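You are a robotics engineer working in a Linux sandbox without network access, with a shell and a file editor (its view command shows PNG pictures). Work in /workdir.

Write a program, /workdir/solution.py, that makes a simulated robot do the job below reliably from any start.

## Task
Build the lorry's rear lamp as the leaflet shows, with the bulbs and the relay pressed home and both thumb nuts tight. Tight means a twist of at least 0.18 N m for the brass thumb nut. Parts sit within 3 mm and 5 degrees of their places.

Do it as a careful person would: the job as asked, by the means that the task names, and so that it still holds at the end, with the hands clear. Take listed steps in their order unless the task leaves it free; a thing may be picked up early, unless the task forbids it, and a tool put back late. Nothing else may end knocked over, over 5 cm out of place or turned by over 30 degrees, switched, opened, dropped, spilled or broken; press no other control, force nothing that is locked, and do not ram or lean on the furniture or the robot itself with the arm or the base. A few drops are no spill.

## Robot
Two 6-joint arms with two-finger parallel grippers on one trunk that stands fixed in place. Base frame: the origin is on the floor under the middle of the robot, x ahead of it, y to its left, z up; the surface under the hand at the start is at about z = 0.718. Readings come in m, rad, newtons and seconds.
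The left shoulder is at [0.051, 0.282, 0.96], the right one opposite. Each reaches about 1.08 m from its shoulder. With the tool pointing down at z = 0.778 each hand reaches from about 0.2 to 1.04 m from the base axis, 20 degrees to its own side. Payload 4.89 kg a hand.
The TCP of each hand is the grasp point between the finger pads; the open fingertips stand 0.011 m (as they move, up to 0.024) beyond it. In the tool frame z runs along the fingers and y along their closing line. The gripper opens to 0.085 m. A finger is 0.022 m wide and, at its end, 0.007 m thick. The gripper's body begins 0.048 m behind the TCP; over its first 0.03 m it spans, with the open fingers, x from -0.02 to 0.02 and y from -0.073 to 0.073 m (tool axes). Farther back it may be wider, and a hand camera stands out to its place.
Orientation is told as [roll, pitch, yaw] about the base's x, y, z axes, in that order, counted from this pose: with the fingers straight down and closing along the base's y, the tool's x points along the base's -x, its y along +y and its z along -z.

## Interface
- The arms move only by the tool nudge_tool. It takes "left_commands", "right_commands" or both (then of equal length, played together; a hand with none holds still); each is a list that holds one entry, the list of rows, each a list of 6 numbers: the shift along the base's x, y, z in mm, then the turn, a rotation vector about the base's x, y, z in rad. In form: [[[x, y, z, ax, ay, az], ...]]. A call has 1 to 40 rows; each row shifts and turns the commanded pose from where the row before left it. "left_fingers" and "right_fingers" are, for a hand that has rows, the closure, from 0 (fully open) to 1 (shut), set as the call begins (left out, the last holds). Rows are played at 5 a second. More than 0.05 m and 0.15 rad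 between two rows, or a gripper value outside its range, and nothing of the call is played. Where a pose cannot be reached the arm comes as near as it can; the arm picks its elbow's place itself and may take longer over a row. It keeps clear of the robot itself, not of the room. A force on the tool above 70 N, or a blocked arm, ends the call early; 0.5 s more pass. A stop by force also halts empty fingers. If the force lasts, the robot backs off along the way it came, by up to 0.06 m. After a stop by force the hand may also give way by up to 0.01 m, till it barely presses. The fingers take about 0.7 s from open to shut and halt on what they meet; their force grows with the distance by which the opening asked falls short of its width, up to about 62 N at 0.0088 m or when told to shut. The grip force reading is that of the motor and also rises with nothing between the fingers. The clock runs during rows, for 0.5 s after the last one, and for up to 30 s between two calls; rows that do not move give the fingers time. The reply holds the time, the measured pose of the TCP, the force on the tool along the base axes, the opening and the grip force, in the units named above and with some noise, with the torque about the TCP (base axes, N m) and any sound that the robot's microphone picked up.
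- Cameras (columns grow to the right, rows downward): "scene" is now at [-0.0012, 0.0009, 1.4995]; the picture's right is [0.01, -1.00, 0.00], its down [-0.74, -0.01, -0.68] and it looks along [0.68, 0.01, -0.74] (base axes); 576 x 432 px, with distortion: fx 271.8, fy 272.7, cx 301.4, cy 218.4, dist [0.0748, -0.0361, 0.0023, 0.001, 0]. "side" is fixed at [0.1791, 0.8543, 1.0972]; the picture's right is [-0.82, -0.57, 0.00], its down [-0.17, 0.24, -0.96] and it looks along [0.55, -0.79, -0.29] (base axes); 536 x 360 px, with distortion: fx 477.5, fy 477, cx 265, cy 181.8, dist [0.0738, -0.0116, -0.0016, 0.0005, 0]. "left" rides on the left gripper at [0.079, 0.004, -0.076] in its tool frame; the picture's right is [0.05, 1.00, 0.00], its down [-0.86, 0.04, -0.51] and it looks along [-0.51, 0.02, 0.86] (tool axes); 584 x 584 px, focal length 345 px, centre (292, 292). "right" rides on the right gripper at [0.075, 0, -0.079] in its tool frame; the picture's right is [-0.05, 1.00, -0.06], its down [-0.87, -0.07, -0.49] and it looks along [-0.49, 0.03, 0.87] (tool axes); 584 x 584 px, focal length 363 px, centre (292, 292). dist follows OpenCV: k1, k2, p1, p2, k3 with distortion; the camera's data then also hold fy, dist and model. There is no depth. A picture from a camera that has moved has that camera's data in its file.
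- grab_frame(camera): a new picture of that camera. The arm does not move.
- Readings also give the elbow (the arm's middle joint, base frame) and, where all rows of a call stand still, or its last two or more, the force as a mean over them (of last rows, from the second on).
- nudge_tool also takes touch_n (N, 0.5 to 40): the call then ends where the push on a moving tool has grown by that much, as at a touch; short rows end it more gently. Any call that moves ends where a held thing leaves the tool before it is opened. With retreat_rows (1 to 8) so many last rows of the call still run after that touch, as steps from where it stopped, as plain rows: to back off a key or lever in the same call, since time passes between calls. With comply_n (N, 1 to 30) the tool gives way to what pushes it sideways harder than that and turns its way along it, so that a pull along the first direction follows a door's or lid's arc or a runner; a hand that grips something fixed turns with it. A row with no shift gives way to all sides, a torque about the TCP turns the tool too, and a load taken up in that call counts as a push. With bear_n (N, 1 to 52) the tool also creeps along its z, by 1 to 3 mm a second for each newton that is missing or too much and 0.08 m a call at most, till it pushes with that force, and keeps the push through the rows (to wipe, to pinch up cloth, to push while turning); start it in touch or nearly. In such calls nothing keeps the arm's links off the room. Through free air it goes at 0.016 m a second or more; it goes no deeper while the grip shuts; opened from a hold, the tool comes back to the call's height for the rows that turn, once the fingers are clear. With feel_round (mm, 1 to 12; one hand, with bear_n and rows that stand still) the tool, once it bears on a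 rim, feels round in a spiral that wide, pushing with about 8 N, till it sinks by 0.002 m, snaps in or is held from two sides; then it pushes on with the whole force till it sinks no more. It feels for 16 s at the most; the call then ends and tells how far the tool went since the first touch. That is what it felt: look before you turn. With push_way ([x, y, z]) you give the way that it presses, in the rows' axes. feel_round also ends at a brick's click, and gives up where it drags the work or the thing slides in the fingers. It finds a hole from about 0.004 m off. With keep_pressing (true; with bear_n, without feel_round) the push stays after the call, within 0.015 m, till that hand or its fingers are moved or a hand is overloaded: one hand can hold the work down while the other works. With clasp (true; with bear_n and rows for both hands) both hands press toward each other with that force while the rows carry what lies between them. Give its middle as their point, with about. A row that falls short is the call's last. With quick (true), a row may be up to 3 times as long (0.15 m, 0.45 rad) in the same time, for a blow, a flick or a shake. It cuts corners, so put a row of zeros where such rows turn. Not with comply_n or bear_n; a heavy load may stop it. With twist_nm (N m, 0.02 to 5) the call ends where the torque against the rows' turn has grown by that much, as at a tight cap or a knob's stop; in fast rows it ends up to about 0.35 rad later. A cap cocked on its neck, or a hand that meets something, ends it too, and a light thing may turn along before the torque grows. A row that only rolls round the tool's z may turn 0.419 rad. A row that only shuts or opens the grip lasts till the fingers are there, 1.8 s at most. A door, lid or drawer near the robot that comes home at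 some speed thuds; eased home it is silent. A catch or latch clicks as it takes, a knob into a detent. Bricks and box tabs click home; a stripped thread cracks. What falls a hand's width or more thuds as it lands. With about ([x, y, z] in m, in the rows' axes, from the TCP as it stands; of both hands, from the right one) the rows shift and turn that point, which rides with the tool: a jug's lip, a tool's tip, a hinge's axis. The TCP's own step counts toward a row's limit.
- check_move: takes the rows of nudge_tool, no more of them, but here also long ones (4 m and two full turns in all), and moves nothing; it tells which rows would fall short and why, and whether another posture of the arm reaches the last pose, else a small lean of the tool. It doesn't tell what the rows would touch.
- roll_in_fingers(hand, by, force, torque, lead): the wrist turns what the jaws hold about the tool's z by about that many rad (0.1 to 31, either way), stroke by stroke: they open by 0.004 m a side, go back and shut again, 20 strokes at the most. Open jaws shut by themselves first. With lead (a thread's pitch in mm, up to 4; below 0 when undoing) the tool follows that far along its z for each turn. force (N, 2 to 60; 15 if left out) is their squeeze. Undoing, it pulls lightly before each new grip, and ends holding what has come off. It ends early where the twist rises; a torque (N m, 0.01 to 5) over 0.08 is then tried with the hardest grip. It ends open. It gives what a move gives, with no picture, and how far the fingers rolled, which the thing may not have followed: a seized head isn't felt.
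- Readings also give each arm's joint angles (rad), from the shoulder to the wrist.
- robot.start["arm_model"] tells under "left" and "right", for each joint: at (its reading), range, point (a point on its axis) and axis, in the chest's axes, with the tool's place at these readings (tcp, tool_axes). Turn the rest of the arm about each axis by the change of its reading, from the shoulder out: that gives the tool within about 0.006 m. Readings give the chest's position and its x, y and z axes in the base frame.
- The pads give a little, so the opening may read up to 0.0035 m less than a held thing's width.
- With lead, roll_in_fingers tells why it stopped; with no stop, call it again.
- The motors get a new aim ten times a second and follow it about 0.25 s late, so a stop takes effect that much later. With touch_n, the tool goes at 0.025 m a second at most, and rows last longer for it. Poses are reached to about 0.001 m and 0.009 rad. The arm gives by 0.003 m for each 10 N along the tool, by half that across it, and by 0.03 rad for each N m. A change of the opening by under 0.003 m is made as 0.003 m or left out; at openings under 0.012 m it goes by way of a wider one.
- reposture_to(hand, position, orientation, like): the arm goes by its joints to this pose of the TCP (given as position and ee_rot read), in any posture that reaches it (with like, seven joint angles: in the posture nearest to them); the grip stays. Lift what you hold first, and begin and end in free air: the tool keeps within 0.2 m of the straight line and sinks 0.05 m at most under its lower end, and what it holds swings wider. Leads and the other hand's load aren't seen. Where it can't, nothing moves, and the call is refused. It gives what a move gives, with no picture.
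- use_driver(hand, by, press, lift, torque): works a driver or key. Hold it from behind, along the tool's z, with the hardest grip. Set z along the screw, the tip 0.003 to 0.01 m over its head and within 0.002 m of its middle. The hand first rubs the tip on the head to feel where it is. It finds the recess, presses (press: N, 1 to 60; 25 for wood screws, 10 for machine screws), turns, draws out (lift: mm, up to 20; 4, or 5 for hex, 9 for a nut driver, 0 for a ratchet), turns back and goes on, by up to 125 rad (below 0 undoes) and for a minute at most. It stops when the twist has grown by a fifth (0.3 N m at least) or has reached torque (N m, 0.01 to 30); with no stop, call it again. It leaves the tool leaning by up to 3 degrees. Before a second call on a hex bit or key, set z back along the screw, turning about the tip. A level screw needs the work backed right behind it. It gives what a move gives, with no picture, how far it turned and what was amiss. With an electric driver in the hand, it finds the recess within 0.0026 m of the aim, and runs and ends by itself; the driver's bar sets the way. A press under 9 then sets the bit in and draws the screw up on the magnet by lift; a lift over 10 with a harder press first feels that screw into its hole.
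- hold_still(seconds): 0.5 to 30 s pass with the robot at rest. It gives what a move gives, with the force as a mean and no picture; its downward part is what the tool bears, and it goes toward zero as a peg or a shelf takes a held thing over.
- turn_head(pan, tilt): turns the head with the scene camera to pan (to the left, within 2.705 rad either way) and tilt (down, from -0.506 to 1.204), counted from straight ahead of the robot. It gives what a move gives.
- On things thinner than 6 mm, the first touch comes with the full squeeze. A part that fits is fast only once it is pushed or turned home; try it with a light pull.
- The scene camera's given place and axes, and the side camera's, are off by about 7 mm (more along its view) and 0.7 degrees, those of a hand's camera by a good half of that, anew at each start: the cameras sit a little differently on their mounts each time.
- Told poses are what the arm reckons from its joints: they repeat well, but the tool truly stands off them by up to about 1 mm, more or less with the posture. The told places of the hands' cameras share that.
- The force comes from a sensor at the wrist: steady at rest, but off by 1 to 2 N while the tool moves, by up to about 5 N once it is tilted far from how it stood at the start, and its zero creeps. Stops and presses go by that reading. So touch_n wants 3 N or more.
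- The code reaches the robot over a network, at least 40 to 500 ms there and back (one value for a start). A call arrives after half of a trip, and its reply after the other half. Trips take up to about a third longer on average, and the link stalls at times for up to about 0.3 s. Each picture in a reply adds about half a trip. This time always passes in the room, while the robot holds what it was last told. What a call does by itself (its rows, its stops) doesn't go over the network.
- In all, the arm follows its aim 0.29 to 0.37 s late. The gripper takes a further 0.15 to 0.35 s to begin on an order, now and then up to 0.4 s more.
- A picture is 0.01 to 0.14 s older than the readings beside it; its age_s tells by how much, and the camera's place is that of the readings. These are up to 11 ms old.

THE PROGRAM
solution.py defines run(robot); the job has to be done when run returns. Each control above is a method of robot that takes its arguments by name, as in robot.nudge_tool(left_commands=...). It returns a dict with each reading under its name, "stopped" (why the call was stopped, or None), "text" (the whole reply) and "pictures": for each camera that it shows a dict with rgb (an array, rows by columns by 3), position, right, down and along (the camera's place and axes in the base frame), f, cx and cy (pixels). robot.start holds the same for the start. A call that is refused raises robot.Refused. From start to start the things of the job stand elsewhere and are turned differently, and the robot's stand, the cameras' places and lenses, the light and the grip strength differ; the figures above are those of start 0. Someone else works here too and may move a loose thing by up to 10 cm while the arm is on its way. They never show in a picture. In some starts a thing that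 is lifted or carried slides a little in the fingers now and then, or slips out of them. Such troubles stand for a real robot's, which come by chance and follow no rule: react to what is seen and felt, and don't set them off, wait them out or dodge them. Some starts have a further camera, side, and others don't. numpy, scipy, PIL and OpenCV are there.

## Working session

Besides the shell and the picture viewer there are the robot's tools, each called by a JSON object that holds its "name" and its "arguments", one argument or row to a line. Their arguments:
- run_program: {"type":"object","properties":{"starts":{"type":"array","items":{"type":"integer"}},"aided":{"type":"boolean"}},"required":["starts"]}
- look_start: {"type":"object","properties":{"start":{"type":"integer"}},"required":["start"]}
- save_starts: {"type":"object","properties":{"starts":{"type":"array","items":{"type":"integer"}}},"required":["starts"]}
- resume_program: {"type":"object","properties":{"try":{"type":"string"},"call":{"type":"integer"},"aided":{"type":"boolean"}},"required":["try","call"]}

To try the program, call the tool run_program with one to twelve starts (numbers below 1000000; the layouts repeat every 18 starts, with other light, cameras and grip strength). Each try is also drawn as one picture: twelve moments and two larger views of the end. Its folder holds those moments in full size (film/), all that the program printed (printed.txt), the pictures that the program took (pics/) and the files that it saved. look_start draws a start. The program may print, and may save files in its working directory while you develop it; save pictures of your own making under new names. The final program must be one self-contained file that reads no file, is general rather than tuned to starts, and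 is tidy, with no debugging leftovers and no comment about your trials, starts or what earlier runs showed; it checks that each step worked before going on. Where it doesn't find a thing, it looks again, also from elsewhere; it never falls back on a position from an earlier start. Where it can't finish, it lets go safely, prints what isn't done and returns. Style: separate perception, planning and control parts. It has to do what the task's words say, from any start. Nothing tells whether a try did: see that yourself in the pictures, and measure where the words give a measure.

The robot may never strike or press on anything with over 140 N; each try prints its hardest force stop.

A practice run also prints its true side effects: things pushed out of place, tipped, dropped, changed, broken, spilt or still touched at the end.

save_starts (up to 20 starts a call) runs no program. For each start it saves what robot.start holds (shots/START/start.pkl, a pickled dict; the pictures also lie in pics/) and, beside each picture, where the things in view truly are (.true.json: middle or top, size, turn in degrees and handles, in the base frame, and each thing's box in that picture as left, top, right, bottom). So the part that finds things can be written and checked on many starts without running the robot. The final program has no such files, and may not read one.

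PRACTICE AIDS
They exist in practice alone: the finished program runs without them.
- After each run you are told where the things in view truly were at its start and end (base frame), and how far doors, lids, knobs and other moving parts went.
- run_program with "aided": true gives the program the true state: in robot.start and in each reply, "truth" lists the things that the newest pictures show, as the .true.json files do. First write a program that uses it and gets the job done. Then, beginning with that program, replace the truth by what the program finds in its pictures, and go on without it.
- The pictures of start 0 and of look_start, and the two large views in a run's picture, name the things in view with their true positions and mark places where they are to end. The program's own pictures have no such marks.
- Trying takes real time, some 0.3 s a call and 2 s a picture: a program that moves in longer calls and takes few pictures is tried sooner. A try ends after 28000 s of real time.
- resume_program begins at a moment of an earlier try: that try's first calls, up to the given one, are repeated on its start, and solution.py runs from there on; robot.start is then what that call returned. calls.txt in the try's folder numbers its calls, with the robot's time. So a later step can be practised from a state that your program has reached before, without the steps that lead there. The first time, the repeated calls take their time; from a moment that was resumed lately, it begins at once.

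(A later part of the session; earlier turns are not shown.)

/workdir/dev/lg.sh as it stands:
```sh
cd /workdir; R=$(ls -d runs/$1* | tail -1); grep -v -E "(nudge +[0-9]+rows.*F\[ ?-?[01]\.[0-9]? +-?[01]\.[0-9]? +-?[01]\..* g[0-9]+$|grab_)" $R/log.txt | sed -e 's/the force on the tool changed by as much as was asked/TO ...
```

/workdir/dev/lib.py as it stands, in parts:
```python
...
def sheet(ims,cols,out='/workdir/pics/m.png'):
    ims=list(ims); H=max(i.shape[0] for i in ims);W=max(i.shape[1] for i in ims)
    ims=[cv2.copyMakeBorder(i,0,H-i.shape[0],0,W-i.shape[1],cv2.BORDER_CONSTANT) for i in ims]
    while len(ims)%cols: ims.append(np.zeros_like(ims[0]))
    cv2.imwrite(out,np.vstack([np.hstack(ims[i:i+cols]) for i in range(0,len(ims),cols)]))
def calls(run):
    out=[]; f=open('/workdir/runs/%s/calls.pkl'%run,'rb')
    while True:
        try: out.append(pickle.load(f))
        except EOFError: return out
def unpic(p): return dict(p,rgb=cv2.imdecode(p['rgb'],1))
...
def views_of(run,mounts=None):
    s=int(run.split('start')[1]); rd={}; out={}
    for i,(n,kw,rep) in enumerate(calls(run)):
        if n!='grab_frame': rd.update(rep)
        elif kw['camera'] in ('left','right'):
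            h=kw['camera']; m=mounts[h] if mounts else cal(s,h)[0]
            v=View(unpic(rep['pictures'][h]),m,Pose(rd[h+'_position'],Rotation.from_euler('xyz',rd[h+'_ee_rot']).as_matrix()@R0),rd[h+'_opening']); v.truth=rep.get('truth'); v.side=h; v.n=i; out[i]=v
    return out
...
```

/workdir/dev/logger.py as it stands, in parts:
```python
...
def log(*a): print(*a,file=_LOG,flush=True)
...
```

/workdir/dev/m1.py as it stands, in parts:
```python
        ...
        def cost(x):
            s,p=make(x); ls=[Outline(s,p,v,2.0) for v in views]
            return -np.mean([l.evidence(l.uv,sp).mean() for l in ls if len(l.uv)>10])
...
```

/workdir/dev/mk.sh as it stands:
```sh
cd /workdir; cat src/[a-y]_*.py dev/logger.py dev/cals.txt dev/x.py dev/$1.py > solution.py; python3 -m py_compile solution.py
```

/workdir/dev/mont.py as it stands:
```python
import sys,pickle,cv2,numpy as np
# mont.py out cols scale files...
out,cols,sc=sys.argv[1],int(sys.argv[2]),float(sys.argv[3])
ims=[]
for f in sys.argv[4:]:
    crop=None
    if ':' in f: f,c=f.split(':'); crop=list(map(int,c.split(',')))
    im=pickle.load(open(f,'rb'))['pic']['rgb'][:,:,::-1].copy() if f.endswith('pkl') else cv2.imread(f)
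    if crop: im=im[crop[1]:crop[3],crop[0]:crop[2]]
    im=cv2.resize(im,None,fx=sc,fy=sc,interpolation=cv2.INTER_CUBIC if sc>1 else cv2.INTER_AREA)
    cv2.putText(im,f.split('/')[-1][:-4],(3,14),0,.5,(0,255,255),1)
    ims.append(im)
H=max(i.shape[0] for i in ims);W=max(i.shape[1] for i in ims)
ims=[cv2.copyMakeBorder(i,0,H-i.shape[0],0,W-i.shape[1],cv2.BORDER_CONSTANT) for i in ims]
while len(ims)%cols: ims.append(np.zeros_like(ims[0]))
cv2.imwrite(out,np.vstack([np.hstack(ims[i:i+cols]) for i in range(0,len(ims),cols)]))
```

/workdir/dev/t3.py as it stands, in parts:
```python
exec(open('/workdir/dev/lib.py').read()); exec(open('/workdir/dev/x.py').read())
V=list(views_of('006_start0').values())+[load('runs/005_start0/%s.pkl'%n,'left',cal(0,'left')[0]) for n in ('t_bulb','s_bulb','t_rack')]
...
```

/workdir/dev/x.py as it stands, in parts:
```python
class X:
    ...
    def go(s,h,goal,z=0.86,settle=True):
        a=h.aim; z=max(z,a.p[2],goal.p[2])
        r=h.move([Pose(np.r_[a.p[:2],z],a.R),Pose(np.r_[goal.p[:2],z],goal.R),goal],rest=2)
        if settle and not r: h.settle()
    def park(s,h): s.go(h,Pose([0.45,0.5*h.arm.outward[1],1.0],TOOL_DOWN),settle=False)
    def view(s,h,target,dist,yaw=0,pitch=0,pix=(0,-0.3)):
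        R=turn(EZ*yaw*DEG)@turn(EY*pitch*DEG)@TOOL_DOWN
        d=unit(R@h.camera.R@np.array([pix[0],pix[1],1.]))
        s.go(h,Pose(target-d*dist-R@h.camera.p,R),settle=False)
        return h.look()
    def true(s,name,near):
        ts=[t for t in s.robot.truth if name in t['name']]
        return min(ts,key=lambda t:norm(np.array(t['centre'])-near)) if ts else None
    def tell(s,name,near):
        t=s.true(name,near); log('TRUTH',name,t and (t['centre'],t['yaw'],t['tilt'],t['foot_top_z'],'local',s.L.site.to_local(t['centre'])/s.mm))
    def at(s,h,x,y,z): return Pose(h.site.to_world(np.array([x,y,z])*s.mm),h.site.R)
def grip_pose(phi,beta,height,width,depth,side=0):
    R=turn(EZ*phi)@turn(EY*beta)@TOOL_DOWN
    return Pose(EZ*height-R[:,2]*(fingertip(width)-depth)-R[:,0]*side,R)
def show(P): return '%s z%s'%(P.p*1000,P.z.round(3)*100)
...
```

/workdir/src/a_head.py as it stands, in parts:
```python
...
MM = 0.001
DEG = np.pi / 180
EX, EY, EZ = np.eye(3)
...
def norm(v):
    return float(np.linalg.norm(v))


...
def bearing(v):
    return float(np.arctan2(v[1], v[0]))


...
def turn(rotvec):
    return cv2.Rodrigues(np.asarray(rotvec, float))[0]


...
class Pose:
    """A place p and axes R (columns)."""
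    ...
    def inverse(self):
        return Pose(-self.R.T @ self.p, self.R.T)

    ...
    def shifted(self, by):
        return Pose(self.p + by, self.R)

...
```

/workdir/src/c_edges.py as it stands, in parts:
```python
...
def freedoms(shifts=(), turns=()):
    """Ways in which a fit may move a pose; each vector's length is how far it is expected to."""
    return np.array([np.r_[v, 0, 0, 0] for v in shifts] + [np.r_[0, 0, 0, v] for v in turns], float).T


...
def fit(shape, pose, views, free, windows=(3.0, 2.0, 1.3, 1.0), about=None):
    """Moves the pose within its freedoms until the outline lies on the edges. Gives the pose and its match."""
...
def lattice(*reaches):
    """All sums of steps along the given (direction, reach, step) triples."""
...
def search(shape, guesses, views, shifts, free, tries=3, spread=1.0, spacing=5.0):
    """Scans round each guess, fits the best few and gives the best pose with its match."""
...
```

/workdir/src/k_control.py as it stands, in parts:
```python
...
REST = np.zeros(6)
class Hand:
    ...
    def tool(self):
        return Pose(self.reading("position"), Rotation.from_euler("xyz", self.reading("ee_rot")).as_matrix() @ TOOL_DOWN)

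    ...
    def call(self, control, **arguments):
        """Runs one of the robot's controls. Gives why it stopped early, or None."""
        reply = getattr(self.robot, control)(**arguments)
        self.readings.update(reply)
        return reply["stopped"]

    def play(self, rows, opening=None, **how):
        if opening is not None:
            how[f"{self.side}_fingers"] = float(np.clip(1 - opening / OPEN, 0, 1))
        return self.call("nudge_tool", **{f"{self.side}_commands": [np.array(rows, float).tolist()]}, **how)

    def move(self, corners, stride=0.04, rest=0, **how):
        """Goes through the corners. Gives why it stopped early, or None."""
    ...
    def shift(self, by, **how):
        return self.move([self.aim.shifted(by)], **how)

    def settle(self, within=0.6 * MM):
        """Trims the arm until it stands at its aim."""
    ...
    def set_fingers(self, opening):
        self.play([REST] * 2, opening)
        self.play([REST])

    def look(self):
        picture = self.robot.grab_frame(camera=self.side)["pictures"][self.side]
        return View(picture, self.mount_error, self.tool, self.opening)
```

```bash
cd /workdir && sh dev/lg.sh 007
```

```text
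#1 hold_ {'seconds': 0.5}
#4 nudge {'left_fingers': 0.529} 2rows l t123 p[765.7 -68. 815.6] r[-0.1 -0.2 0.1] F[0.6 0. 0.4] T[ 0.01 0.07 -0.02] op39.6 g0
fit [540.84 270.23 723.88] z[32.8 92.9 17.4] 0.6942933797836304
T [554.38 308.53 743.3 ] z[-23.6 -66.7 -70.7] [-0.24 -0.67  0.71]
TRUTH bulb ([0.548, 0.291, 0.728], -22.0, 81, [0.71, 0.747], 'local', array([-317.08, -172.47,  -14.11]))
fit [540.46 270.27 724.05] z[33.3 92.7 17.4] 0.697234034538269
#11 nudge {'touch_n': 6} 2rows l t141 p[553.8 308.2 743.4] r[ 0.1 44.9 70.5] F[-0.8 -0.5 1.3] T[ 0.12 -0.1 0.11] op39.6 g0
#12 nudge {'left_fingers': 0.769} 2rows l t142 p[553.9 308.2 743.5] r[ 0. 44.9 70. ] F[-0.8 -0.5 1.7] T[ 0.16 -0.11 0.11] op23.8 g17
inhand [753.18  82.84 772.21] z[ -0.7   0.4 100. ] [753.03  82.93 794.49]
TRUTH bulb ([0.753, 0.083, 0.794], -105.0, 1, [0.772, 0.817], 'local', array([-79.62,  23.78,  55.51]))
#21 nudge {'touch_n': 4} 33rows l t168 p[741.2 83.5 787.4] r[ -0.3 -35.4 0.2] F[0.9 0.3 2.3] T[-0.05 0.23 0. ] op23.8 g16 @ 32 : TOUCH
height [  0.1    0.12 -15.37]
TRUTH bulb ([0.753, 0.083, 0.766], -105.0, 1, [0.744, 0.789], 'local', array([-79.62,  23.78,  25.97]))
#23 nudge 5rows l t170 p[741.1 83.5 787.4] r[ -0.3 -35.7 0.2] F[2.4 0.6 4.9] T[-0.04 0.16 0. ] op23.8 g16
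#24 nudge 5rows l t172 p[741.3 83.5 786.9] r[ -0.3 -35.7 0.2] F[-0.1 1.1 8. ] T[-0.01 0.17 0.01] op23.8 g16
#25 nudge 5rows l t173 p[741.6 83.6 786.7] r[ -0.3 -35.9 0.3] F[ 1.9 1.3 10.1] T[-0.01 0.17 0. ] op23.8 g16
#26 nudge 5rows l t175 p[741.5 83.5 786.6] r[ -0.3 -36.1 0.3] F[ 0.6 1.7 15.4] T[0.04 0.12 0.02] op23.8 g16
#27 nudge 5rows l t177 p[741.7 83.4 786.4] r[ -0.3 -36.3 0.3] F[ 0.7 2.2 19. ] T[0.02 0.11 0.01] op23.8 g16
#28 nudge 5rows l t179 p[741.7 83.4 786.3] r[ -0.3 -36.4 0.3] F[ 0.2 2.4 20.6] T[ 0. 0.06 -0.01] op23.8 g16
TRUTH bulb ([0.753, 0.083, 0.765], -105.0, 1, [0.743, 0.788], 'local', array([-79.62,  23.78,  24.92]))
#30 nudge 3rows l t180 p[741.7 83.4 786.6] r[ -0.3 -35.7 0.3] F[3.5 0.3 3.6] T[-0.02 0.11 0.03] op23.8 g16
#31 nudge {'left_fingers': 0.529} 2rows l t186 p[741.5 83.9 786.9] r[ -0.3 -35.2 -0.2] F[3.1 0. 3.7] T[0.04 0.12 0.06] op38.9 g0
#32 nudge 1rows l t188 p[741.5 83.9 786.9] r[ -0.3 -35.2 -0.2] F[3.4 0.2 4.1] T[0.02 0.2 0.04] op38.9 g0
TRUTH bulb ([0.753, 0.083, 0.766], -108.0, 0, [0.743, 0.788], 'local', array([-79.62,  23.78,  25.97]))
#35 nudge {'left_fingers': 1.0} 2rows l t191 p[740.9 83.7 835.9] r[ -0.3 -35.1 -0.2] F[1. 0.5 1. ] T[-0.04 0.22 -0.02] op0.0 g33
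#39 nudge {'touch_n': 4} 16rows l t200 p[752.8 83.5 811.7] r[ 0. -0.2 0.1] F[-0.2 0.6 1.2] T[-0.07 -0.01 0.01] op0.0 g33 @ 14 : TOUCH
top 48.86112028253365
#40 nudge 5rows l t202 p[753. 83.4 811.6] r[ 0. -0.3 0.1] F[-0.2 0.1 4. ] T[-0.02 0.02 0.01] op0.0 g33
#41 nudge 5rows l t204 p[753.5 83.1 811.5] r[-0.1 -0.3 0.1] F[-1. 0.5 8.4] T[-0.01 0.08 0.01] op0.0 g34
#42 nudge 5rows l t206 p[753.7 82.7 811.4] r[-0.1 -0.4 0.1] F[-2. 1.1 12.2] T[-0.06 0.04 0.01] op0.0 g52
#43 nudge 5rows l t207 p[753.6 82.6 811.2] r[-0.1 -0.5 0.1] F[-1.7 1.5 16.1] T[-0.02 0.03 0. ] op0.0 g52
#44 nudge 5rows l t209 p[754. 82.3 811. ] r[-0.2 -0.6 0.1] F[-1.7 1.1 19.3] T[-0.03 0.06 0. ] op0.0 g52
#45 nudge 5rows l t211 p[754.6 82.7 810.9] r[-0.3 -0.6 0.1] F[-2.1 0.1 23.3] T[-0.06 0.08 0. ] op0.0 g52
#46 nudge 5rows l t213 p[754.4 82.4 810.6] r[-0.3 -0.8 0.1] F[-1.5 -0.6 26.9] T[-0.04 0.07 0. ] op0.0 g52
#47 nudge 5rows l t215 p[754.3 82.2 810.5] r[-0.2 -0.8 0.1] F[-2.2 0.5 30.9] T[-0.01 0.12 0. ] op0.0 g51
#48 nudge 5rows l t216 p[753.6 82.7 810. ] r[-0.3 -0.7 0.1] F[-5.8 1.4 33.6] T[-0.05 0.15 0. ] op0.0 g52 {'heard': 'snap'}
TRUTH bulb ([0.753, 0.083, 0.764], -107.0, 2, [0.742, 0.787], 'local', array([-79.62,  23.78,  23.86]))
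TRUTH bulb ([0.753, 0.083, 0.764], -107.0, 0, [0.742, 0.787], 'local', array([-79.62,  23.78,  23.86]))
#53 nudge {'left_fingers': 0.529} 2rows l t226 p[752.9 83.2 842.7] r[ 0. -0.2 0.1] F[0.3 0.2 0.3] T[-0.03 0.03 -0.02] op40.0 g0
fit [915.   280.3  724.46] z[15.5 97.3 17.4] 0.6129586100578308
T [921.39 320.41 743.89] z[-11.1 -69.8 -70.7] [-0.11 -0.7   0.71]
#57 nudge 37rows l t241 p[920.9 322.1 778.1] r[ 0.1 45. 81.1] F[-0.8 -0.7 2.1] T[ 0.25 -0.09 0.12] op40.0 g0
#59 nudge 2rows l t243 p[921.6 320.2 778.8] r[ 0.1 45. 81.1] F[-0.7 -0.1 2. ] T[ 0.17 -0.08 0.12] op40.0 g0
TRUTH bulb ([0.919, 0.302, 0.728], -42.0, 80, [0.71, 0.747], 'local', array([-294.46,  218.4 ,  -14.11]))
fit [914.83 279.83 724.57] z[15.9 97.2 17.4] 0.6566587686538696
#61 nudge {'touch_n': 6} 2rows l t246 p[921.6 320.2 750.2] r[ 0.3 45.1 81.2] F[-1. -0.4 3.2] T[ 0.18 -0.06 0.14] op40.0 g0 @ 2 : TOUCH
#62 nudge {'left_fingers': 0.816} 2rows l t248 p[921.2 320.2 751.4] r[-0.1 45. 80.6] F[-0.6 0.9 4.8] T[ 0.21 -0.05 0.09] op23.8 g43
#63 nudge 1rows l t249 p[921.2 320.1 751.4] r[-0.1 45. 80.6] F[-0.7 0.6 4.7] T[ 0.22 -0.05 0.09] op23.8 g43
inhand [762.08   7.78 771.53] z[ -0.   -0.4 100. ] [762.08   7.68 793.81]
TRUTH bulb ([0.769, 0.007, 0.791], -166.0, 2, [0.769, 0.814], 'local', array([ 1.72, 33.59, 52.34]))
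#69 nudge {'touch_n': 4} 33rows l t268 p[749.8 7.3 804.6] r[ 0.3 -35. -0.2] F[0.9 0.7 2.9] T[-0.05 0.25 -0.02] op23.8 g43 @ 14 : TOUCH
height [ 0.07 -0.53  1.83]
TRUTH bulb ([0.769, 0.007, 0.781], -166.0, 2, [0.759, 0.804], 'local', array([ 1.72, 33.59, 41.79]))
#71 nudge {'bear_n': 6, 'feel_round': 3, 'push_way': [0, 0, -1]} 2rows l t285 p[747.3 6.9 804.5] r[ -0.4 -35.5 -0.1] F[ 1.2 -0.6 6.6] T[-0.02 0.14 0. ] op23.8 g43 {'the left tool went since the first touch': [-0.0025, -0.0006, -0.0001]}
height [-2.43 -0.93  1.73]
TRUTH bulb ([0.766, 0.006, 0.781], -166.0, 3, [0.758, 0.804], 'local', array([ 2.49, 30.35, 41.79]))
#73 nudge 5rows l t287 p[746.9 7.2 804.4] r[ -0.4 -35.8 -0.1] F[ 1.8 -0.4 9.8] T[-0.04 0.05 -0.01] op23.8 g43
#74 nudge 5rows l t289 p[746.9 7. 804.4] r[ -0.2 -35.9 -0.1] F[-1.4 1.7 15.2] T[0.09 0.01 0.05] op23.8 g43
TRUTH bulb ([0.766, 0.006, 0.781], -166.0, 2, [0.758, 0.804], 'local', array([ 2.49, 30.35, 41.79]))
#76 nudge 3rows l t291 p[747.2 7.2 804.5] r[ -0.4 -35.6 -0.1] F[ 0.8 -0.9 8.2] T[-0.01 0.11 0.02] op23.8 g43
#77 nudge {'left_fingers': 0.529} 2rows l t293 p[747.1 7.2 804.5] r[ -0.4 -35.6 -0.1] F[1. 0.4 1.6] T[-0.02 0.26 0. ] op40.3 g0
TRUTH bulb ([0.75, 0.012, 0.772], -146.0, 45, [0.744, 0.8], 'local', array([-5.29, 14.09, 32.3 ]))
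#81 nudge {'left_fingers': 1.0} 2rows l t298 p[747. 7.1 850.8] r[ 0.2 -35.1 -0.5] F[0.7 0.3 1.1] T[-0.01 0.19 0. ] op0.0 g44
#85 nudge {'touch_n': 4} 16rows l t306 p[760.6 7.2 811. ] r[0.2 0. 0. ] F[0.6 0. 1.7] T[-0.04 0.06 0. ] op0.0 g45 @ 14 : TOUCH
top 48.12271820572514
#86 nudge 5rows l t308 p[760.2 7. 810.9] r[0.2 0. 0. ] F[ 1.1 -0.2 3.9] T[-0.03 0.08 0. ] op0.0 g44
#87 nudge 5rows l t310 p[760.4 6.7 810.8] r[ 0.1 -0.1 0. ] F[ 1.7 -1.1 7.4] T[-0.08 0.08 0.01] op0.0 g44
#88 nudge 5rows l t312 p[760.9 6.9 810.1] r[ 0.1 -0.2 0. ] F[ 1. -1.6 10.3] T[-0.03 0.01 0.02] op0.0 g45
#89 nudge 5rows l t314 p[761.2 6.7 809.8] r[ 0. -0.2 0. ] F[ 1.3 -1.6 12.3] T[-0.04 0.04 0.02] op0.0 g44
#90 nudge 5rows l t316 p[761.6 6.3 809.3] r[ 0. -0.3 0.1] F[ 3.1 -1.5 15.3] T[-0.05 0.15 0.02] op0.0 g44
#91 nudge 5rows l t317 p[761.7 6. 808.9] r[-0.1 -0.3 0. ] F[ 2.6 -3. 18. ] T[-0.05 0.16 0.02] op0.0 g44
#92 nudge 5rows l t319 p[762.3 5.8 808.3] r[-0.1 -0.4 0. ] F[ 2.9 -3.1 20.7] T[-0.05 0.18 0.02] op0.0 g44
#93 nudge 5rows l t321 p[762.7 5.6 807.7] r[-0.1 -0.5 0.1] F[ 3.9 -2.9 23.3] T[-0.02 0.22 0.02] op0.0 g44
#94 nudge 5rows l t323 p[761. 6.3 799.4] r[ 0. -0.2 0. ] F[ 2.1 -2.1 13. ] T[-0.02 0.08 0.02] op0.0 g45
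TRUTH bulb ([0.741, 0.016, 0.774], -141.0, 60, [0.748, 0.8], 'local', array([-10.32,   5.  ,  34.41]))
TRUTH bulb ([0.73, 0.021, 0.763], -77.0, 144, [0.734, 0.791], 'local', array([-16.59,  -6.1 ,  22.81]))
```

```bash
cd /workdir && ls runs/007_start0/pics/*.png | xargs -n1 basename | tr '\n' ' '; cat > dev/sh.py <<'EOF'
exec(open('/workdir/dev/lib.py').read())
run=os.path.basename(sorted(glob.glob('/workdir/runs/'+sys.argv[1]+'*'))[-1]); C=calls(run); cols=int(sys.argv[2]); W=int(sys.argv[3]); ims=[]
for a in sys.argv[4:] or [str(i) for i,c in enumerate(C) if c[0]=='grab_frame']:
    n,*c=a.split(':'); im=unpic(list(C[int(n)][2]['pictures'].values())[0])['rgb'][:,:,::-1]
    if c: x,y,r=map(int,c[0].split(',')); im=im[max(y-r,0):y+r,max(x-r,0):x+r]
    im=cv2.resize(im,(W,W*im.shape[0]//im.shape[1]),interpolation=cv2.INTER_AREA if W<im.shape[1] else cv2.INTER_CUBIC); cv2.putText(im,n,(3,14),0,.5,(0,255,255),1); ims.append(im)
sheet(ims,cols)
EOF
grep grab_ runs/007_start0/log.txt | awk '{printf "%s%s ",$1,substr($4,2,1)}'
```

```text
079_left.png 081_left.png 082_right.png 088_left.png 092_left.png 101_left.png 104_right.png 106_right.png 115_right.png 121_right.png 138_right.png 140_right.png 146_left.png 151_left.png 158_left.png 160_right.png 162_right.png 165_right.png 168_right.png 173_right.png 190_right.png 192_right.png #2l #3r #7l #10l #18l #20r #22r #29r #34r #49r #51r #56l #60l #66l #68r #70r #72r #75r #80r #95r #97r 
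```

```bash
cd /workdir && python3 dev/sh.py 007 4 340 10 18 66 60 20:292,292,130 22:292,292,130 51:292,292,130 97:292,292,130
```

```text
(no output)
```

View /workdir/pics/m.png

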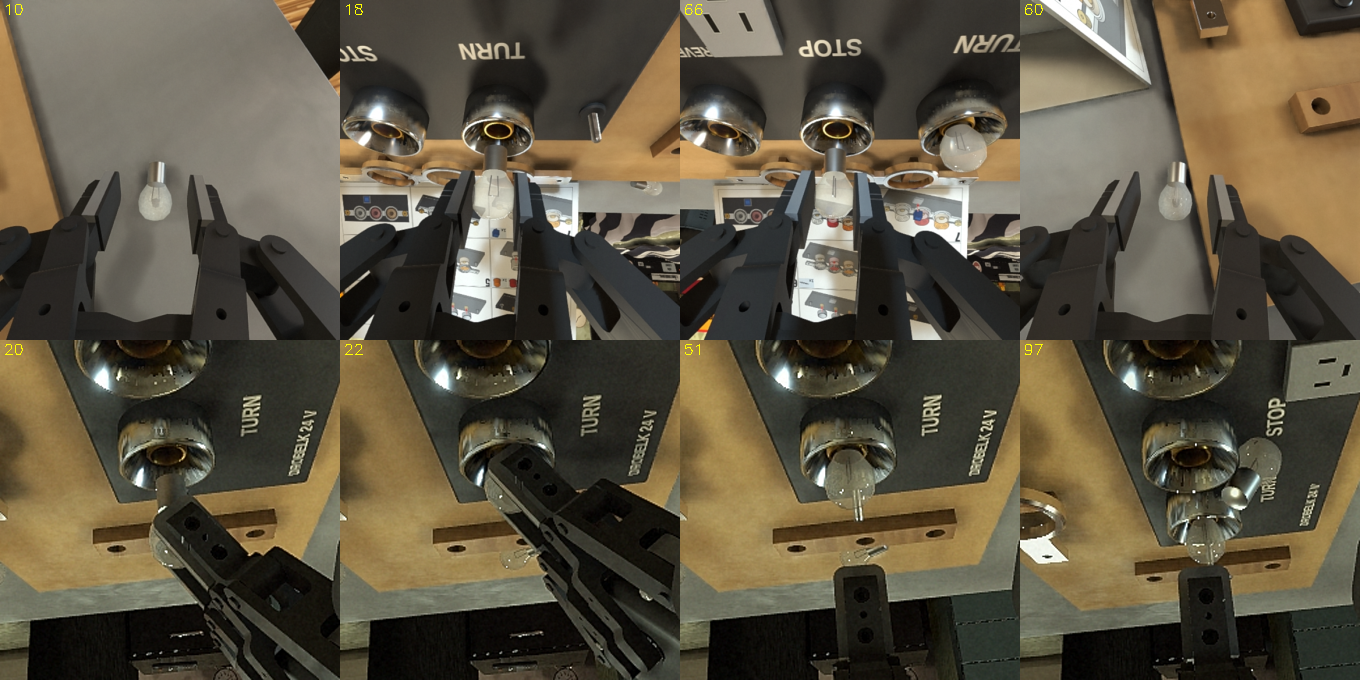

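```bash
cd /workdir && sed -n '60,64p;110,114p' runs/007_start0/calls.txt; cat > dev/e6.py <<'EOF'
def find(x,h,name,g,shape,zc,yaw=0,free=None):
    g=np.array(g)
    for k in range(3):
        v1=x.view(h,g,0.22,yaw+80); t=x.true(name,g); c=np.array(t['centre'])
        if norm(c-g)<0.01: break
        g=c
    v2=x.view(h,g,0.18,yaw,pix=(0,-0.1))
    free=freedoms(0.005*np.eye(3),[0.2*EX,0.2*EY] if t['tilt']>2 else [])
    P,sc=search(shape,[Pose(c-EZ*zc*x.mm)],[v1,v2],lattice((EX,.004,.001),(EY,.004,.001)),free)
    P,sc=fit(shape,P,[v1,v2],free); log('fit',show(P),sc); x.tell(name,g)
    return P
def run(robot):
    x=X(robot,0); h=x.R; kit=x.kit; mm=x.mm
    x.park(x.L)
    for name,guess,sock,off in (('amber',(0.709, -0.231, 0.753),-80,0),('red',(0.826, -0.382, 0.749),0,1.5),('white',(0.535, -0.123, 0.745),80,3)):
        h.set_fingers(0.08)
        P=find(x,h,name,guess,kit.lens,28)
        G=grip_pose(0,0,38*mm,55*mm,0.014)
        T=P@G
        x.go(h,T.shifted(-T.z*0.05)); h.move([T],touch_n=6); h.settle()
        h.set_fingers(55*mm-0.005)
        Q=Pose(x.at(h,sock,24,0).p+EY*off*MM)@grip_pose(np.pi/2,0,38*mm,55*mm,0.014)
        x.go(h,Q.shifted(EZ*0.065),z=0.88)
        v=h.look(); E=h.tool@G.inverse()
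        F,sc=fit(kit.lens,E,[v],freedoms([0.003*h.tool.x,0.003*h.tool.z,0.0005*h.tool.y],[0.1*h.tool.y]))
        log('inhand',show(E),show(F),sc); x.tell(name,E.p)
        h.move([Q.shifted(-EZ*0.003)],stride=0.002,touch_n=5)
        log('height',(h.tool.p-Q.p)*1000)
        if h.tool.p[2]-Q.p[2]>0.004:
            h.play([REST]*2,bear_n=8,feel_round=4); h.aim=h.tool
            log('height',(h.tool.p-Q.p)*1000)
        h.set_fingers(0.066); h.shift(EZ*0.06,rest=2); h.look(); x.tell(name,Q.p)
    h.set_fingers(0.085)
    g=np.array([0.885,0.019,0.741])
    vs=[x.view(h,g,0.25,0),x.view(h,g,0.25,70)]; t=x.true('bezel',g)
    B=Pose(np.array(t['centre'])-EZ*5*mm,turn(EZ*t['yaw']*DEG))
    B,sc=fit(kit.bezel,B,vs,freedoms(0.003*np.eye(3),[0.02*EZ])); log('bezel',show(B),bearing(B.x)/DEG,sc); x.tell('bezel',g)
    G=grip_pose(np.pi,0,5*mm,72*mm,0.004)
    T=B@G
    x.go(h,T.shifted(EZ*0.04)); h.move([T],touch_n=6); h.settle(); h.set_fingers(72*mm-0.008)
    Q=x.at(h,0,24,4)@G
    x.go(h,Q.shifted(EZ*0.06),z=0.83); h.look(); x.tell('bezel',g)
    h.move([Q.shifted(-EZ*0.003)],stride=0.002,touch_n=5); log('height',(h.tool.p-Q.p)*1000)
    if h.tool.p[2]-Q.p[2]>0.004:
        h.play([REST]*2,bear_n=8,feel_round=4); h.aim=h.tool
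        log('height',(h.tool.p-Q.p)*1000)
    h.set_fingers(0.085); h.shift(EZ*0.12,rest=2); h.look(); x.tell('bezel',g)
    for guess,sx,off in (((0.831, -0.253, 0.734),146.5,0),((0.6, 0.041, 0.725),-146.5,1.5)):
        h.set_fingers(0.045)
        P=find(x,h,'nut',guess,kit.nut,7.5)
        G=grip_pose(0,0,10*mm,26*mm,0.005)
        T=P@G
        x.go(h,T.shifted(-T.z*0.03)); h.move([T],touch_n=6); h.settle()
        h.set_fingers(26*mm-0.005)
        Q=x.at(h,sx,24,14).shifted(EX*off*MM)@grip_pose(np.pi,0,10*mm,26*mm,0.005)
        x.go(h,Q.shifted(EZ*0.02))
        v=h.look(); E=h.tool@G.inverse()
        F,sc=fit(kit.nut,E,[v],freedoms([0.003*h.tool.x,0.003*h.tool.z,0.0005*h.tool.y],[0.1*h.tool.y]))
        log('inhand',show(E),show(F),sc); x.tell('nut',E.p)
        h.move([Q.shifted(-EZ*0.003)],stride=0.001,touch_n=4); log('height',(h.tool.p-Q.p)*1000)
        h.look(); x.tell('nut',E.p)
        h.play([REST]*2,bear_n=5,feel_round=3); h.aim=h.tool; log('height',(h.tool.p-Q.p)*1000)
        h.look(); x.tell('nut',E.p)
        for k in range(8):
            r=h.call('roll_in_fingers',hand='right',by=6.28 if k<2 else 20,force=15,torque=0.3,lead=1.0); log(h.readings['text'].split('\n')[-1]); log('height',(h.tool.p-Q.p)*1000)
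            h.look(); x.tell('nut',E.p)
            if r or 'twist' in h.readings['text']: break
        h.aim=h.tool; h.shift(EZ*0.08,rest=2); h.look()
        break
EOF
sh dev/mk.sh e6
```

```text
60 119.2 s nudge_tool
61 119.3 s grab_frame
62 120.6 s hold_still
63 120.8 s grab_frame
64 121.0 s grab_frame
110 216.6 s grab_frame
111 218.3 s nudge_tool
112 218.4 s grab_frame
113 224.7 s nudge_tool
114 226.5 s nudge_tool
```

{"name": "resume_program", "arguments": {
  "try": "007_start0",
  "call": 112,
  "aided": true
}}

```text
start 0: the program ran to its end; ended at 628 s after 128 calls; force stops 0; side effects: none; picture: runs/008_start0/film.png
truly, at the start (base frame, m): lamp reflector middle [0.588, 0.426, 0.73], turned -58.0 degrees; amber lamp lens middle [0.709, -0.231, 0.753], turned 52.0 degrees; lamp reflector middle [0.616, 0.201, 0.736], turned -85.0 degrees; red lamp lens middle [0.826, -0.382, 0.749], turned 133.0 degrees; lamp reflector middle [0.844, 0.259, 0.739], turned -158.0 degrees; white lamp lens middle [0.535, -0.123, 0.745], turned 85.0 degrees; chrome lamp bezel middle [0.885, 0.019, 0.741], turned -85.0 degrees; lamp bulb middle [0.739, 0.274, 0.737], turned 150.0 degrees; lamp bulb middle [0.919, 0.302, 0.728], turned -42.0 degrees; lamp bulb middle [0.548, 0.291, 0.728], turned -22.0 degrees; brass thumb nut middle [0.6, 0.041, 0.725], turned -36.0 degrees; brass thumb nut middle [0.831, -0.253, 0.734], turned 45.0 degrees; flasher relay middle [0.957, -0.391, 0.731], turned -53.0 degrees; rear lamp housing middle [0.737, 0.006, 0.747], turned -85.0 degrees; lamp kit board middle [0.788, 0.01, 0.73], turned -85.0 degrees; teal bike shorts middle [0.799, -0.562, 0.751], its own corners (two of the hem, then the upper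 outer ends) [[0.751, -0.556, 0.719], [0.767, -0.673, 0.719], [0.877, -0.678, 0.723], [0.889, -0.526, 0.721]], the middle of its top edge [0.827, -0.637, 0.719], 19% lying open
truly, at the end (base frame, m): lamp reflector middle [0.759, 0.007, 0.754], turned -58.0 degrees; amber lamp lens middle [0.753, 0.083, 0.768], turned 142.0 degrees; lamp reflector middle [0.766, -0.068, 0.754], turned -85.0 degrees; red lamp lens middle [0.759, 0.007, 0.768], turned -137.0 degrees; lamp reflector middle [0.752, 0.083, 0.754], turned -158.0 degrees; white lamp lens middle [0.765, -0.068, 0.768], turned 175.0 degrees; chrome lamp bezel middle [0.874, 0.018, 0.737], turned -85.0 degrees; lamp bulb middle [0.739, 0.274, 0.737], turned 150.0 degrees; lamp bulb middle [0.919, 0.302, 0.728], turned -42.0 degrees; lamp bulb middle [0.753, 0.083, 0.764], turned -107.0 degrees; brass thumb nut middle [0.6, 0.041, 0.725], turned -36.0 degrees; brass thumb nut middle [0.772, -0.13, 0.762], turned -17.0 degrees; flasher relay middle [0.957, -0.391, 0.731], turned -53.0 degrees; rear lamp housing middle [0.737, 0.006, 0.747], turned -85.0 degrees; lamp kit board middle [0.788, 0.01, 0.73], turned -85.0 degrees; lamp leaflet middle [1.055, 0.009, 0.851], turned -82.0 degrees
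```

```bash
cd /workdir && sh dev/lg.sh 008 400 | grep -v _fingers
```

```text
#1 hold_ {'seconds': 0.5}
fit [ 709.57 -231.51  727.66] z[  0.   0. 100.] 0.4682874083518982
TRUTH amber ([0.709, -0.231, 0.753], 52.0, 0, [0.727, 0.78], 'local', array([246.28, -51.39,  12.26]))
#13 nudge {'touch_n': 6} 2rows r t241 p[ 709.8 -231.4 769.7] r[-0.1 0. 0. ] F[-0.3 -0.3 -0.1] T[ 0.05 -0.05 0. ] op80.3 g0
inhand [753.6   82.72 806.62] z[ -0.    0.2 100. ] [753.72  82.   806.35] z[ -0.    2.6 100. ] 0.46314185857772827
TRUTH amber ([0.753, 0.083, 0.832], 142.0, 0, [0.806, 0.859], 'local', array([-79.62,  23.78,  95.59]))
#19 nudge {'touch_n': 5} 34rows r t258 p[753.2 82.7 784.8] r[ 0. 0.1 90. ] F[ 0.2 -0.4 1.1] T[ 0.08 -0.02 -0.02] op52.9 g28 @ 34 : TOUCH
height [-0.13 -0.    0.75]
TRUTH amber ([0.753, 0.083, 0.768], 142.0, 0, [0.742, 0.795], 'local', array([-79.62,  23.78,  28.08]))
fit [ 827.73 -380.42  722.96] z[ -3.3 -10.7  99.4] 0.4780862629413605
TRUTH red ([0.826, -0.382, 0.749], 133.0, 10, [0.716, 0.783], 'local', array([415.74,  57.65,   8.04]))
#34 nudge {'touch_n': 6} 2rows r t283 p[ 825.6 -385.2 765.3] r[ 6. -1.6 -0.1] F[0.4 0. 0.4] T[-0.01 0.03 -0.01] op80.6 g0
inhand [759.69   8.4  806.12] z[  0.5   0.  100. ] [759.64   7.19 808.31] z[  0.5  -1.  100. ] 0.37737756967544556
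TRUTH red ([0.76, 0.008, 0.833], -137.0, 3, [0.804, 0.862], 'local', array([-0.16, 24.23, 96.65]))
#43 nudge {'touch_n': 5} 34rows r t304 p[759.6 8.6 784.9] r[ 0.3 0. 90.3] F[ 0.5 -0.5 0.3] T[ 0.09 0.03 -0.04] op53.3 g30 @ 34 : TOUCH
height [-0.31 -0.05  0.85]
TRUTH red ([0.759, 0.007, 0.768], -137.0, 0, [0.742, 0.795], 'local', array([ 0.79, 23.08, 28.08]))
fit [ 535.1  -123.07  719.22] z[  0.   0. 100.] 0.47546470165252686
TRUTH white ([0.535, -0.123, 0.745], 85.0, 0, [0.718, 0.771], 'local', array([ 116.76, -224.28,    3.82]))
#56 nudge {'touch_n': 6} 2rows r t324 p[ 535.2 -123. 761.6] r[ 0.2 -0.1 0. ] F[ 0.2 -0.5 0.1] T[ 0.08 0.02 -0.02] op79.9 g0
inhand [765.9  -65.2  806.72] z[  0.    0.7 100. ] [765.81 -65.73 806.2 ] z[ 0.   3.4 99.9] 0.46048736572265625
TRUTH white ([0.766, -0.064, 0.832], 175.0, 1, [0.805, 0.859], 'local', array([76.05, 23.9 , 95.59]))
#64 nudge {'touch_n': 5} 34rows r t341 p[766.1 -64.5 809.8] r[ 0. -0.1 89.9] F[-0.1 -0.4 0.7] T[ 0.06 -0.01 -0.01] op52.9 g30 @ 23 : TOUCH
height [-0.38  0.91 25.75]
#65 nudge {'bear_n': 8, 'feel_round': 4} 2rows r t348 p[766. -69.1 785.1] r[ 0. -0.9 90.6] F[ 0.6 -0.1 1. ] T[ 0.12 -0.01 -0.04] op52.9 g29 {'the right tool went since the first touch': [-0.0001, -0.0044, -0.0248]} @ 2 : it sank and bears again, or is held from two sides
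height [-0.48 -3.69  1.05]
TRUTH white ([0.766, -0.068, 0.768], 175.0, 0, [0.742, 0.795], 'local', array([80.25, 23.53, 28.08]))
bezel [884.74  18.12 736.86] z[  0.   0. 100.] -84.99621222700675 0.4341406572452733
TRUTH bezel ([0.885, 0.018, 0.741], -85.0, 0, [0.736, 0.746], 'local', array([  0.84, 156.5 ,  -0.4 ]))
#80 nudge {'touch_n': 6} 2rows r t369 p[874. 6.6 754.8] r[-0.2 0.1 88.2] F[ 0.8 -0.4 2.7] T[ 0.07 -0.15 -0.03] op85.3 g0
#85 nudge 1rows r t375 p[879.6 14.6 756.1] r[-0.4 -0.1 93.4] F[ 2.3 -0.1 4.6] T[ 0.11 0.01 -0.05] op60.8 g2
TRUTH bezel ([0.874, 0.018, 0.737], -85.0, 9, [0.727, 0.747], 'local', array([ -0.17, 144.94,  -4.62]))
#91 nudge {'touch_n': 5} 32rows r t382 p[791.4 9.2 813.9] r[ 0. 0. 94.5] F[-0.1 0.2 0.8] T[-0.01 0.04 -0.01] op60.5 g0 @ 5 : TOUCH
height [31.49  2.05 51.18]
#92 nudge {'bear_n': 8, 'feel_round': 4} 2rows r t398 p[787.5 11. 805.8] r[ 0. 0. 92.9] F[0.3 0.8 2.6] T[ 0.09 -0.05 -0.05] op61.6 g0 {'the right tool went since the first touch': [-0.004, 0.0017, -0.0082]} @ 2 : it sank and bears again, or is held from two sides
height [27.59  3.85 43.08]
#94 nudge 1rows r t400 p[787.5 10.9 805.7] r[ 0.2 0. 92.9] F[ 0.9 -0.2 2. ] T[ 0.03 0.1 -0.02] op85.7 g0
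TRUTH bezel ([0.874, 0.018, 0.737], -85.0, 9, [0.727, 0.747], 'local', array([ -0.17, 144.94,  -4.62]))
fit [ 830.65 -254.07  728.07] z[  0.   0. 100.] 0.5931172370910645
TRUTH nut ([0.831, -0.253, 0.734], 45.0, 0, [0.727, 0.741], 'local', array([280.64,  74.79,  -7.78]))
#107 nudge {'touch_n': 6} 1rows r t421 p[ 831.2 -253.7 756. ] r[0. 0. 0.] F[-0.1 -0.4 -0.4] T[ 0.08 0. -0.01] op45.4 g0
inhand [ 771.71 -131.12  775.37] z[ -0.4   0.1 100. ] [ 771.74 -131.67  776.6 ] z[ -0.5   1.3 100. ] 0.6416175365447998
TRUTH nut ([0.771, -0.13, 0.781], 140.0, 0, [0.774, 0.789], 'local', array([145.86,  23.07,  41.79]))
#115 nudge {'touch_n': 4} 24rows r t436 p[ 772.1 -131.5 790. ] r[-0.1 0.1 94.7] F[ 0.2 -0.6 0.1] T[ 0.05 0.05 -0.02] op23.8 g24 @ 15 : TOUCH
height [ 0.15 -0.29  6.83]
TRUTH nut ([0.772, -0.13, 0.768], 140.0, 0, [0.761, 0.775], 'local', array([145.96,  24.12,  28.08]))
#117 nudge {'bear_n': 5, 'feel_round': 3} 2rows r t441 p[ 772.3 -131.5 789.8] r[ 0.2 -0.1 95.3] F[-0.6 0.5 0.5] T[0.03 0.13 0.02] op23.8 g24 {'the right tool went since the first touch': [0.0002, 0.0, -0.0002]} @ 2 : it sank and bears again, or is held from two sides
height [ 0.35 -0.29  6.63]
TRUTH nut ([0.772, -0.13, 0.768], 140.0, 0, [0.761, 0.775], 'local', array([145.96,  24.12,  28.08]))
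#119 roll_ {'by': 6.28, 'force': 15, 'torque': 0.3, 'lead': 1.0} r t462 p[ 772. -130.9 788.9] r[ -0.1 0.3 -84.4] F[ 0.1 -0.3 0.2] T[ 0.06 0.01 -0.03] op35.6 g0 {'fingers rolled': 6.283, 'strokes': 3}
strokes: 3
height [0.05 0.31 5.73]
TRUTH nut ([0.772, -0.13, 0.767], 141.0, 0, [0.76, 0.774], 'local', array([145.96,  24.12,  27.03]))
#121 roll_ {'by': 6.28, 'force': 15, 'torque': 0.3, 'lead': 1.0} r t492 p[ 771.8 -131.1 787.9] r[ 0.5 0.7 -83.6] F[-0.1 -0.2 0.2] T[ 0.03 -0.02 -0.03] op35.6 g0 {'fingers rolled': 6.283, 'strokes': 3}
strokes: 3
height [-0.15  0.11  4.73]
TRUTH nut ([0.772, -0.13, 0.766], 142.0, 0, [0.759, 0.773], 'local', array([145.96,  24.12,  25.97]))
#123 roll_ {'by': 20, 'force': 15, 'torque': 0.3, 'lead': 1.0} r t558 p[ 771.9 -130.7 787.4] r[ 0.3 0.5 -143. ] F[ 0. -0.7 -0.3] T[ 0.09 -0.01 -0.01] op35.6 g0 {'fingers rolled': 16.755, 'strokes': 6}
strokes: 6
height [-0.05  0.51  4.23]
TRUTH nut ([0.772, -0.13, 0.764], -98.0, 0, [0.757, 0.771], 'local', array([145.96,  24.12,  23.86]))
#125 roll_ {'by': 20, 'force': 15, 'torque': 0.3, 'lead': 1.0} r t626 p[ 771.1 -131. 786.5] r[ 0.5 -0.9 -15. ] F[-0.1 -0.6 0.2] T[ 0.1 -0.02 0. ] op36.4 g0 {'fingers rolled': 11.135, 'strokes': 7} the twist at the wrist rose to the torque asked for
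stopped: the twist at the wrist rose to the torque asked for
height [-0.85  0.21  3.33]
TRUTH nut ([0.772, -0.13, 0.762], -17.0, 0, [0.755, 0.769], 'local', array([145.96,  24.12,  21.75]))
```

```bash
cd /workdir && stat -c '%y %n' dev/e4.py runs/006_start0/log.txt dev/e5.py runs/007_start0/log.txt dev/e6.py runs/008_start0/log.txt; python3 - <<'EOF'
exec(open('/workdir/dev/lib.py').read())
C=calls('008_start0')
for i in (123,125): print({k:v for k,v in C[i][2].items() if not k.startswith(('left','chest','text','truth'))})
EOF
grep grab_ runs/008_start0/log.txt | awk '{printf "%s%s ",$1,substr($4,2,1)}'
```

```text
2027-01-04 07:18:06.566239631 +0000 dev/e4.py
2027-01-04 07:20:58.417379617 +0000 runs/006_start0/log.txt
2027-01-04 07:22:00.834387338 +0000 dev/e5.py
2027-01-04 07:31:17.302594840 +0000 runs/007_start0/log.txt
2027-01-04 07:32:29.537404877 +0000 dev/e6.py
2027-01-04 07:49:01.737441141 +0000 runs/008_start0/log.txt
{'stopped': None, 'time': 557.9, 'right_position': [0.7719, -0.1307, 0.7874], 'right_ee_rot': [0.006, 0.009, -2.496], 'right_wrist_force': [0.0, -0.7, -0.3], 'right_mean force': [0.04, -0.47, -0.26], 'right_wrist_torque': [0.09, -0.01, -0.01], 'right_opening': 0.0356, 'right_gripper_force': 0.2, 'right_joint angles': [0.211, 0.862, 0.0, 1.271, 2.142, 1.573, 2.707], 'right_elbow': [0.3741, -0.3459, 1.237], 'head pan, tilt': [0.01, 0.829], 'fingers rolled': 16.755, 'strokes': 6, 'pictures': {}}
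{'stopped': 'the twist at the wrist rose to the torque asked for', 'time': 625.9, 'right_position': [0.7711, -0.131, 0.7865], 'right_ee_rot': [0.009, -0.015, -0.262], 'right_wrist_force': [-0.1, -0.6, 0.2], 'right_mean force': [-0.04, -0.26, -0.16], 'right_wrist_torque': [0.1, -0.02, 0.0], 'right_opening': 0.0364, 'right_gripper_force': 0.0, 'right_joint angles': [0.211, 0.857, 0.0, 1.283, 2.159, 1.571, 0.473], 'right_elbow': [0.3729, -0.3462, 1.2378], 'head pan, tilt': [0.01, 0.829], 'fingers rolled': 11.135, 'strokes': 7, 'pictures': {}}
#2l #3r #8r #10r #18r #23r #27r #29r #42r #47r #51r #53r #63r #69r #73r #75r #90r #96r #100r #102r #114r #116r #118r #120r #122r #124r #126r #128r 
```

```bash
cd /workdir
python3 dev/mont.py pics/m.png 5 0.85 $(for s in $(seq 0 17); do echo shots/$s/pics/000_scene.png:130,90,490,330; done)
```

```text
(no output)
```

View /workdir/pics/m.png

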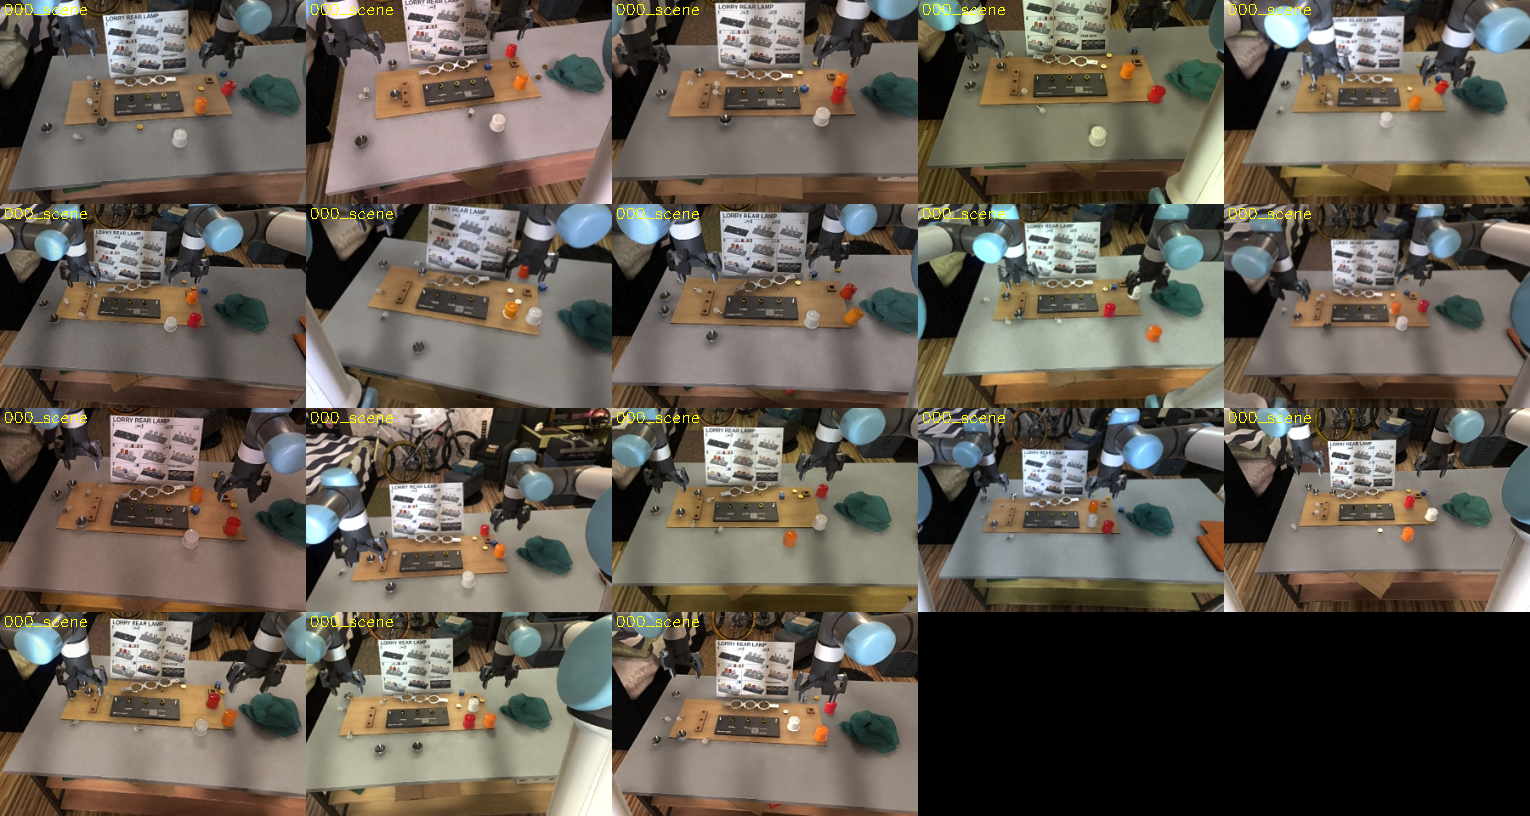

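{"name": "save_starts", "arguments": {
  "starts": [18,36,19,22,27,900018]
}}

```text
shots/18: start.pkl, pics/000_scene.true.json, pics/000_right.true.json, pics/000_left.true.json, pics/000_side.true.json
shots/36: start.pkl, pics/000_scene.true.json, pics/000_right.true.json, pics/000_left.true.json, pics/000_side.true.json
shots/19: start.pkl, pics/000_scene.true.json, pics/000_right.true.json, pics/000_left.true.json, pics/000_side.true.json
shots/22: start.pkl, pics/000_scene.true.json, pics/000_right.true.json, pics/000_left.true.json, pics/000_side.true.json
shots/27: start.pkl, pics/000_scene.true.json, pics/000_right.true.json, pics/000_left.true.json, pics/000_side.true.json
shots/900018: start.pkl, pics/000_scene.true.json, pics/000_right.true.json, pics/000_left.true.json, pics/000_side.true.json
```

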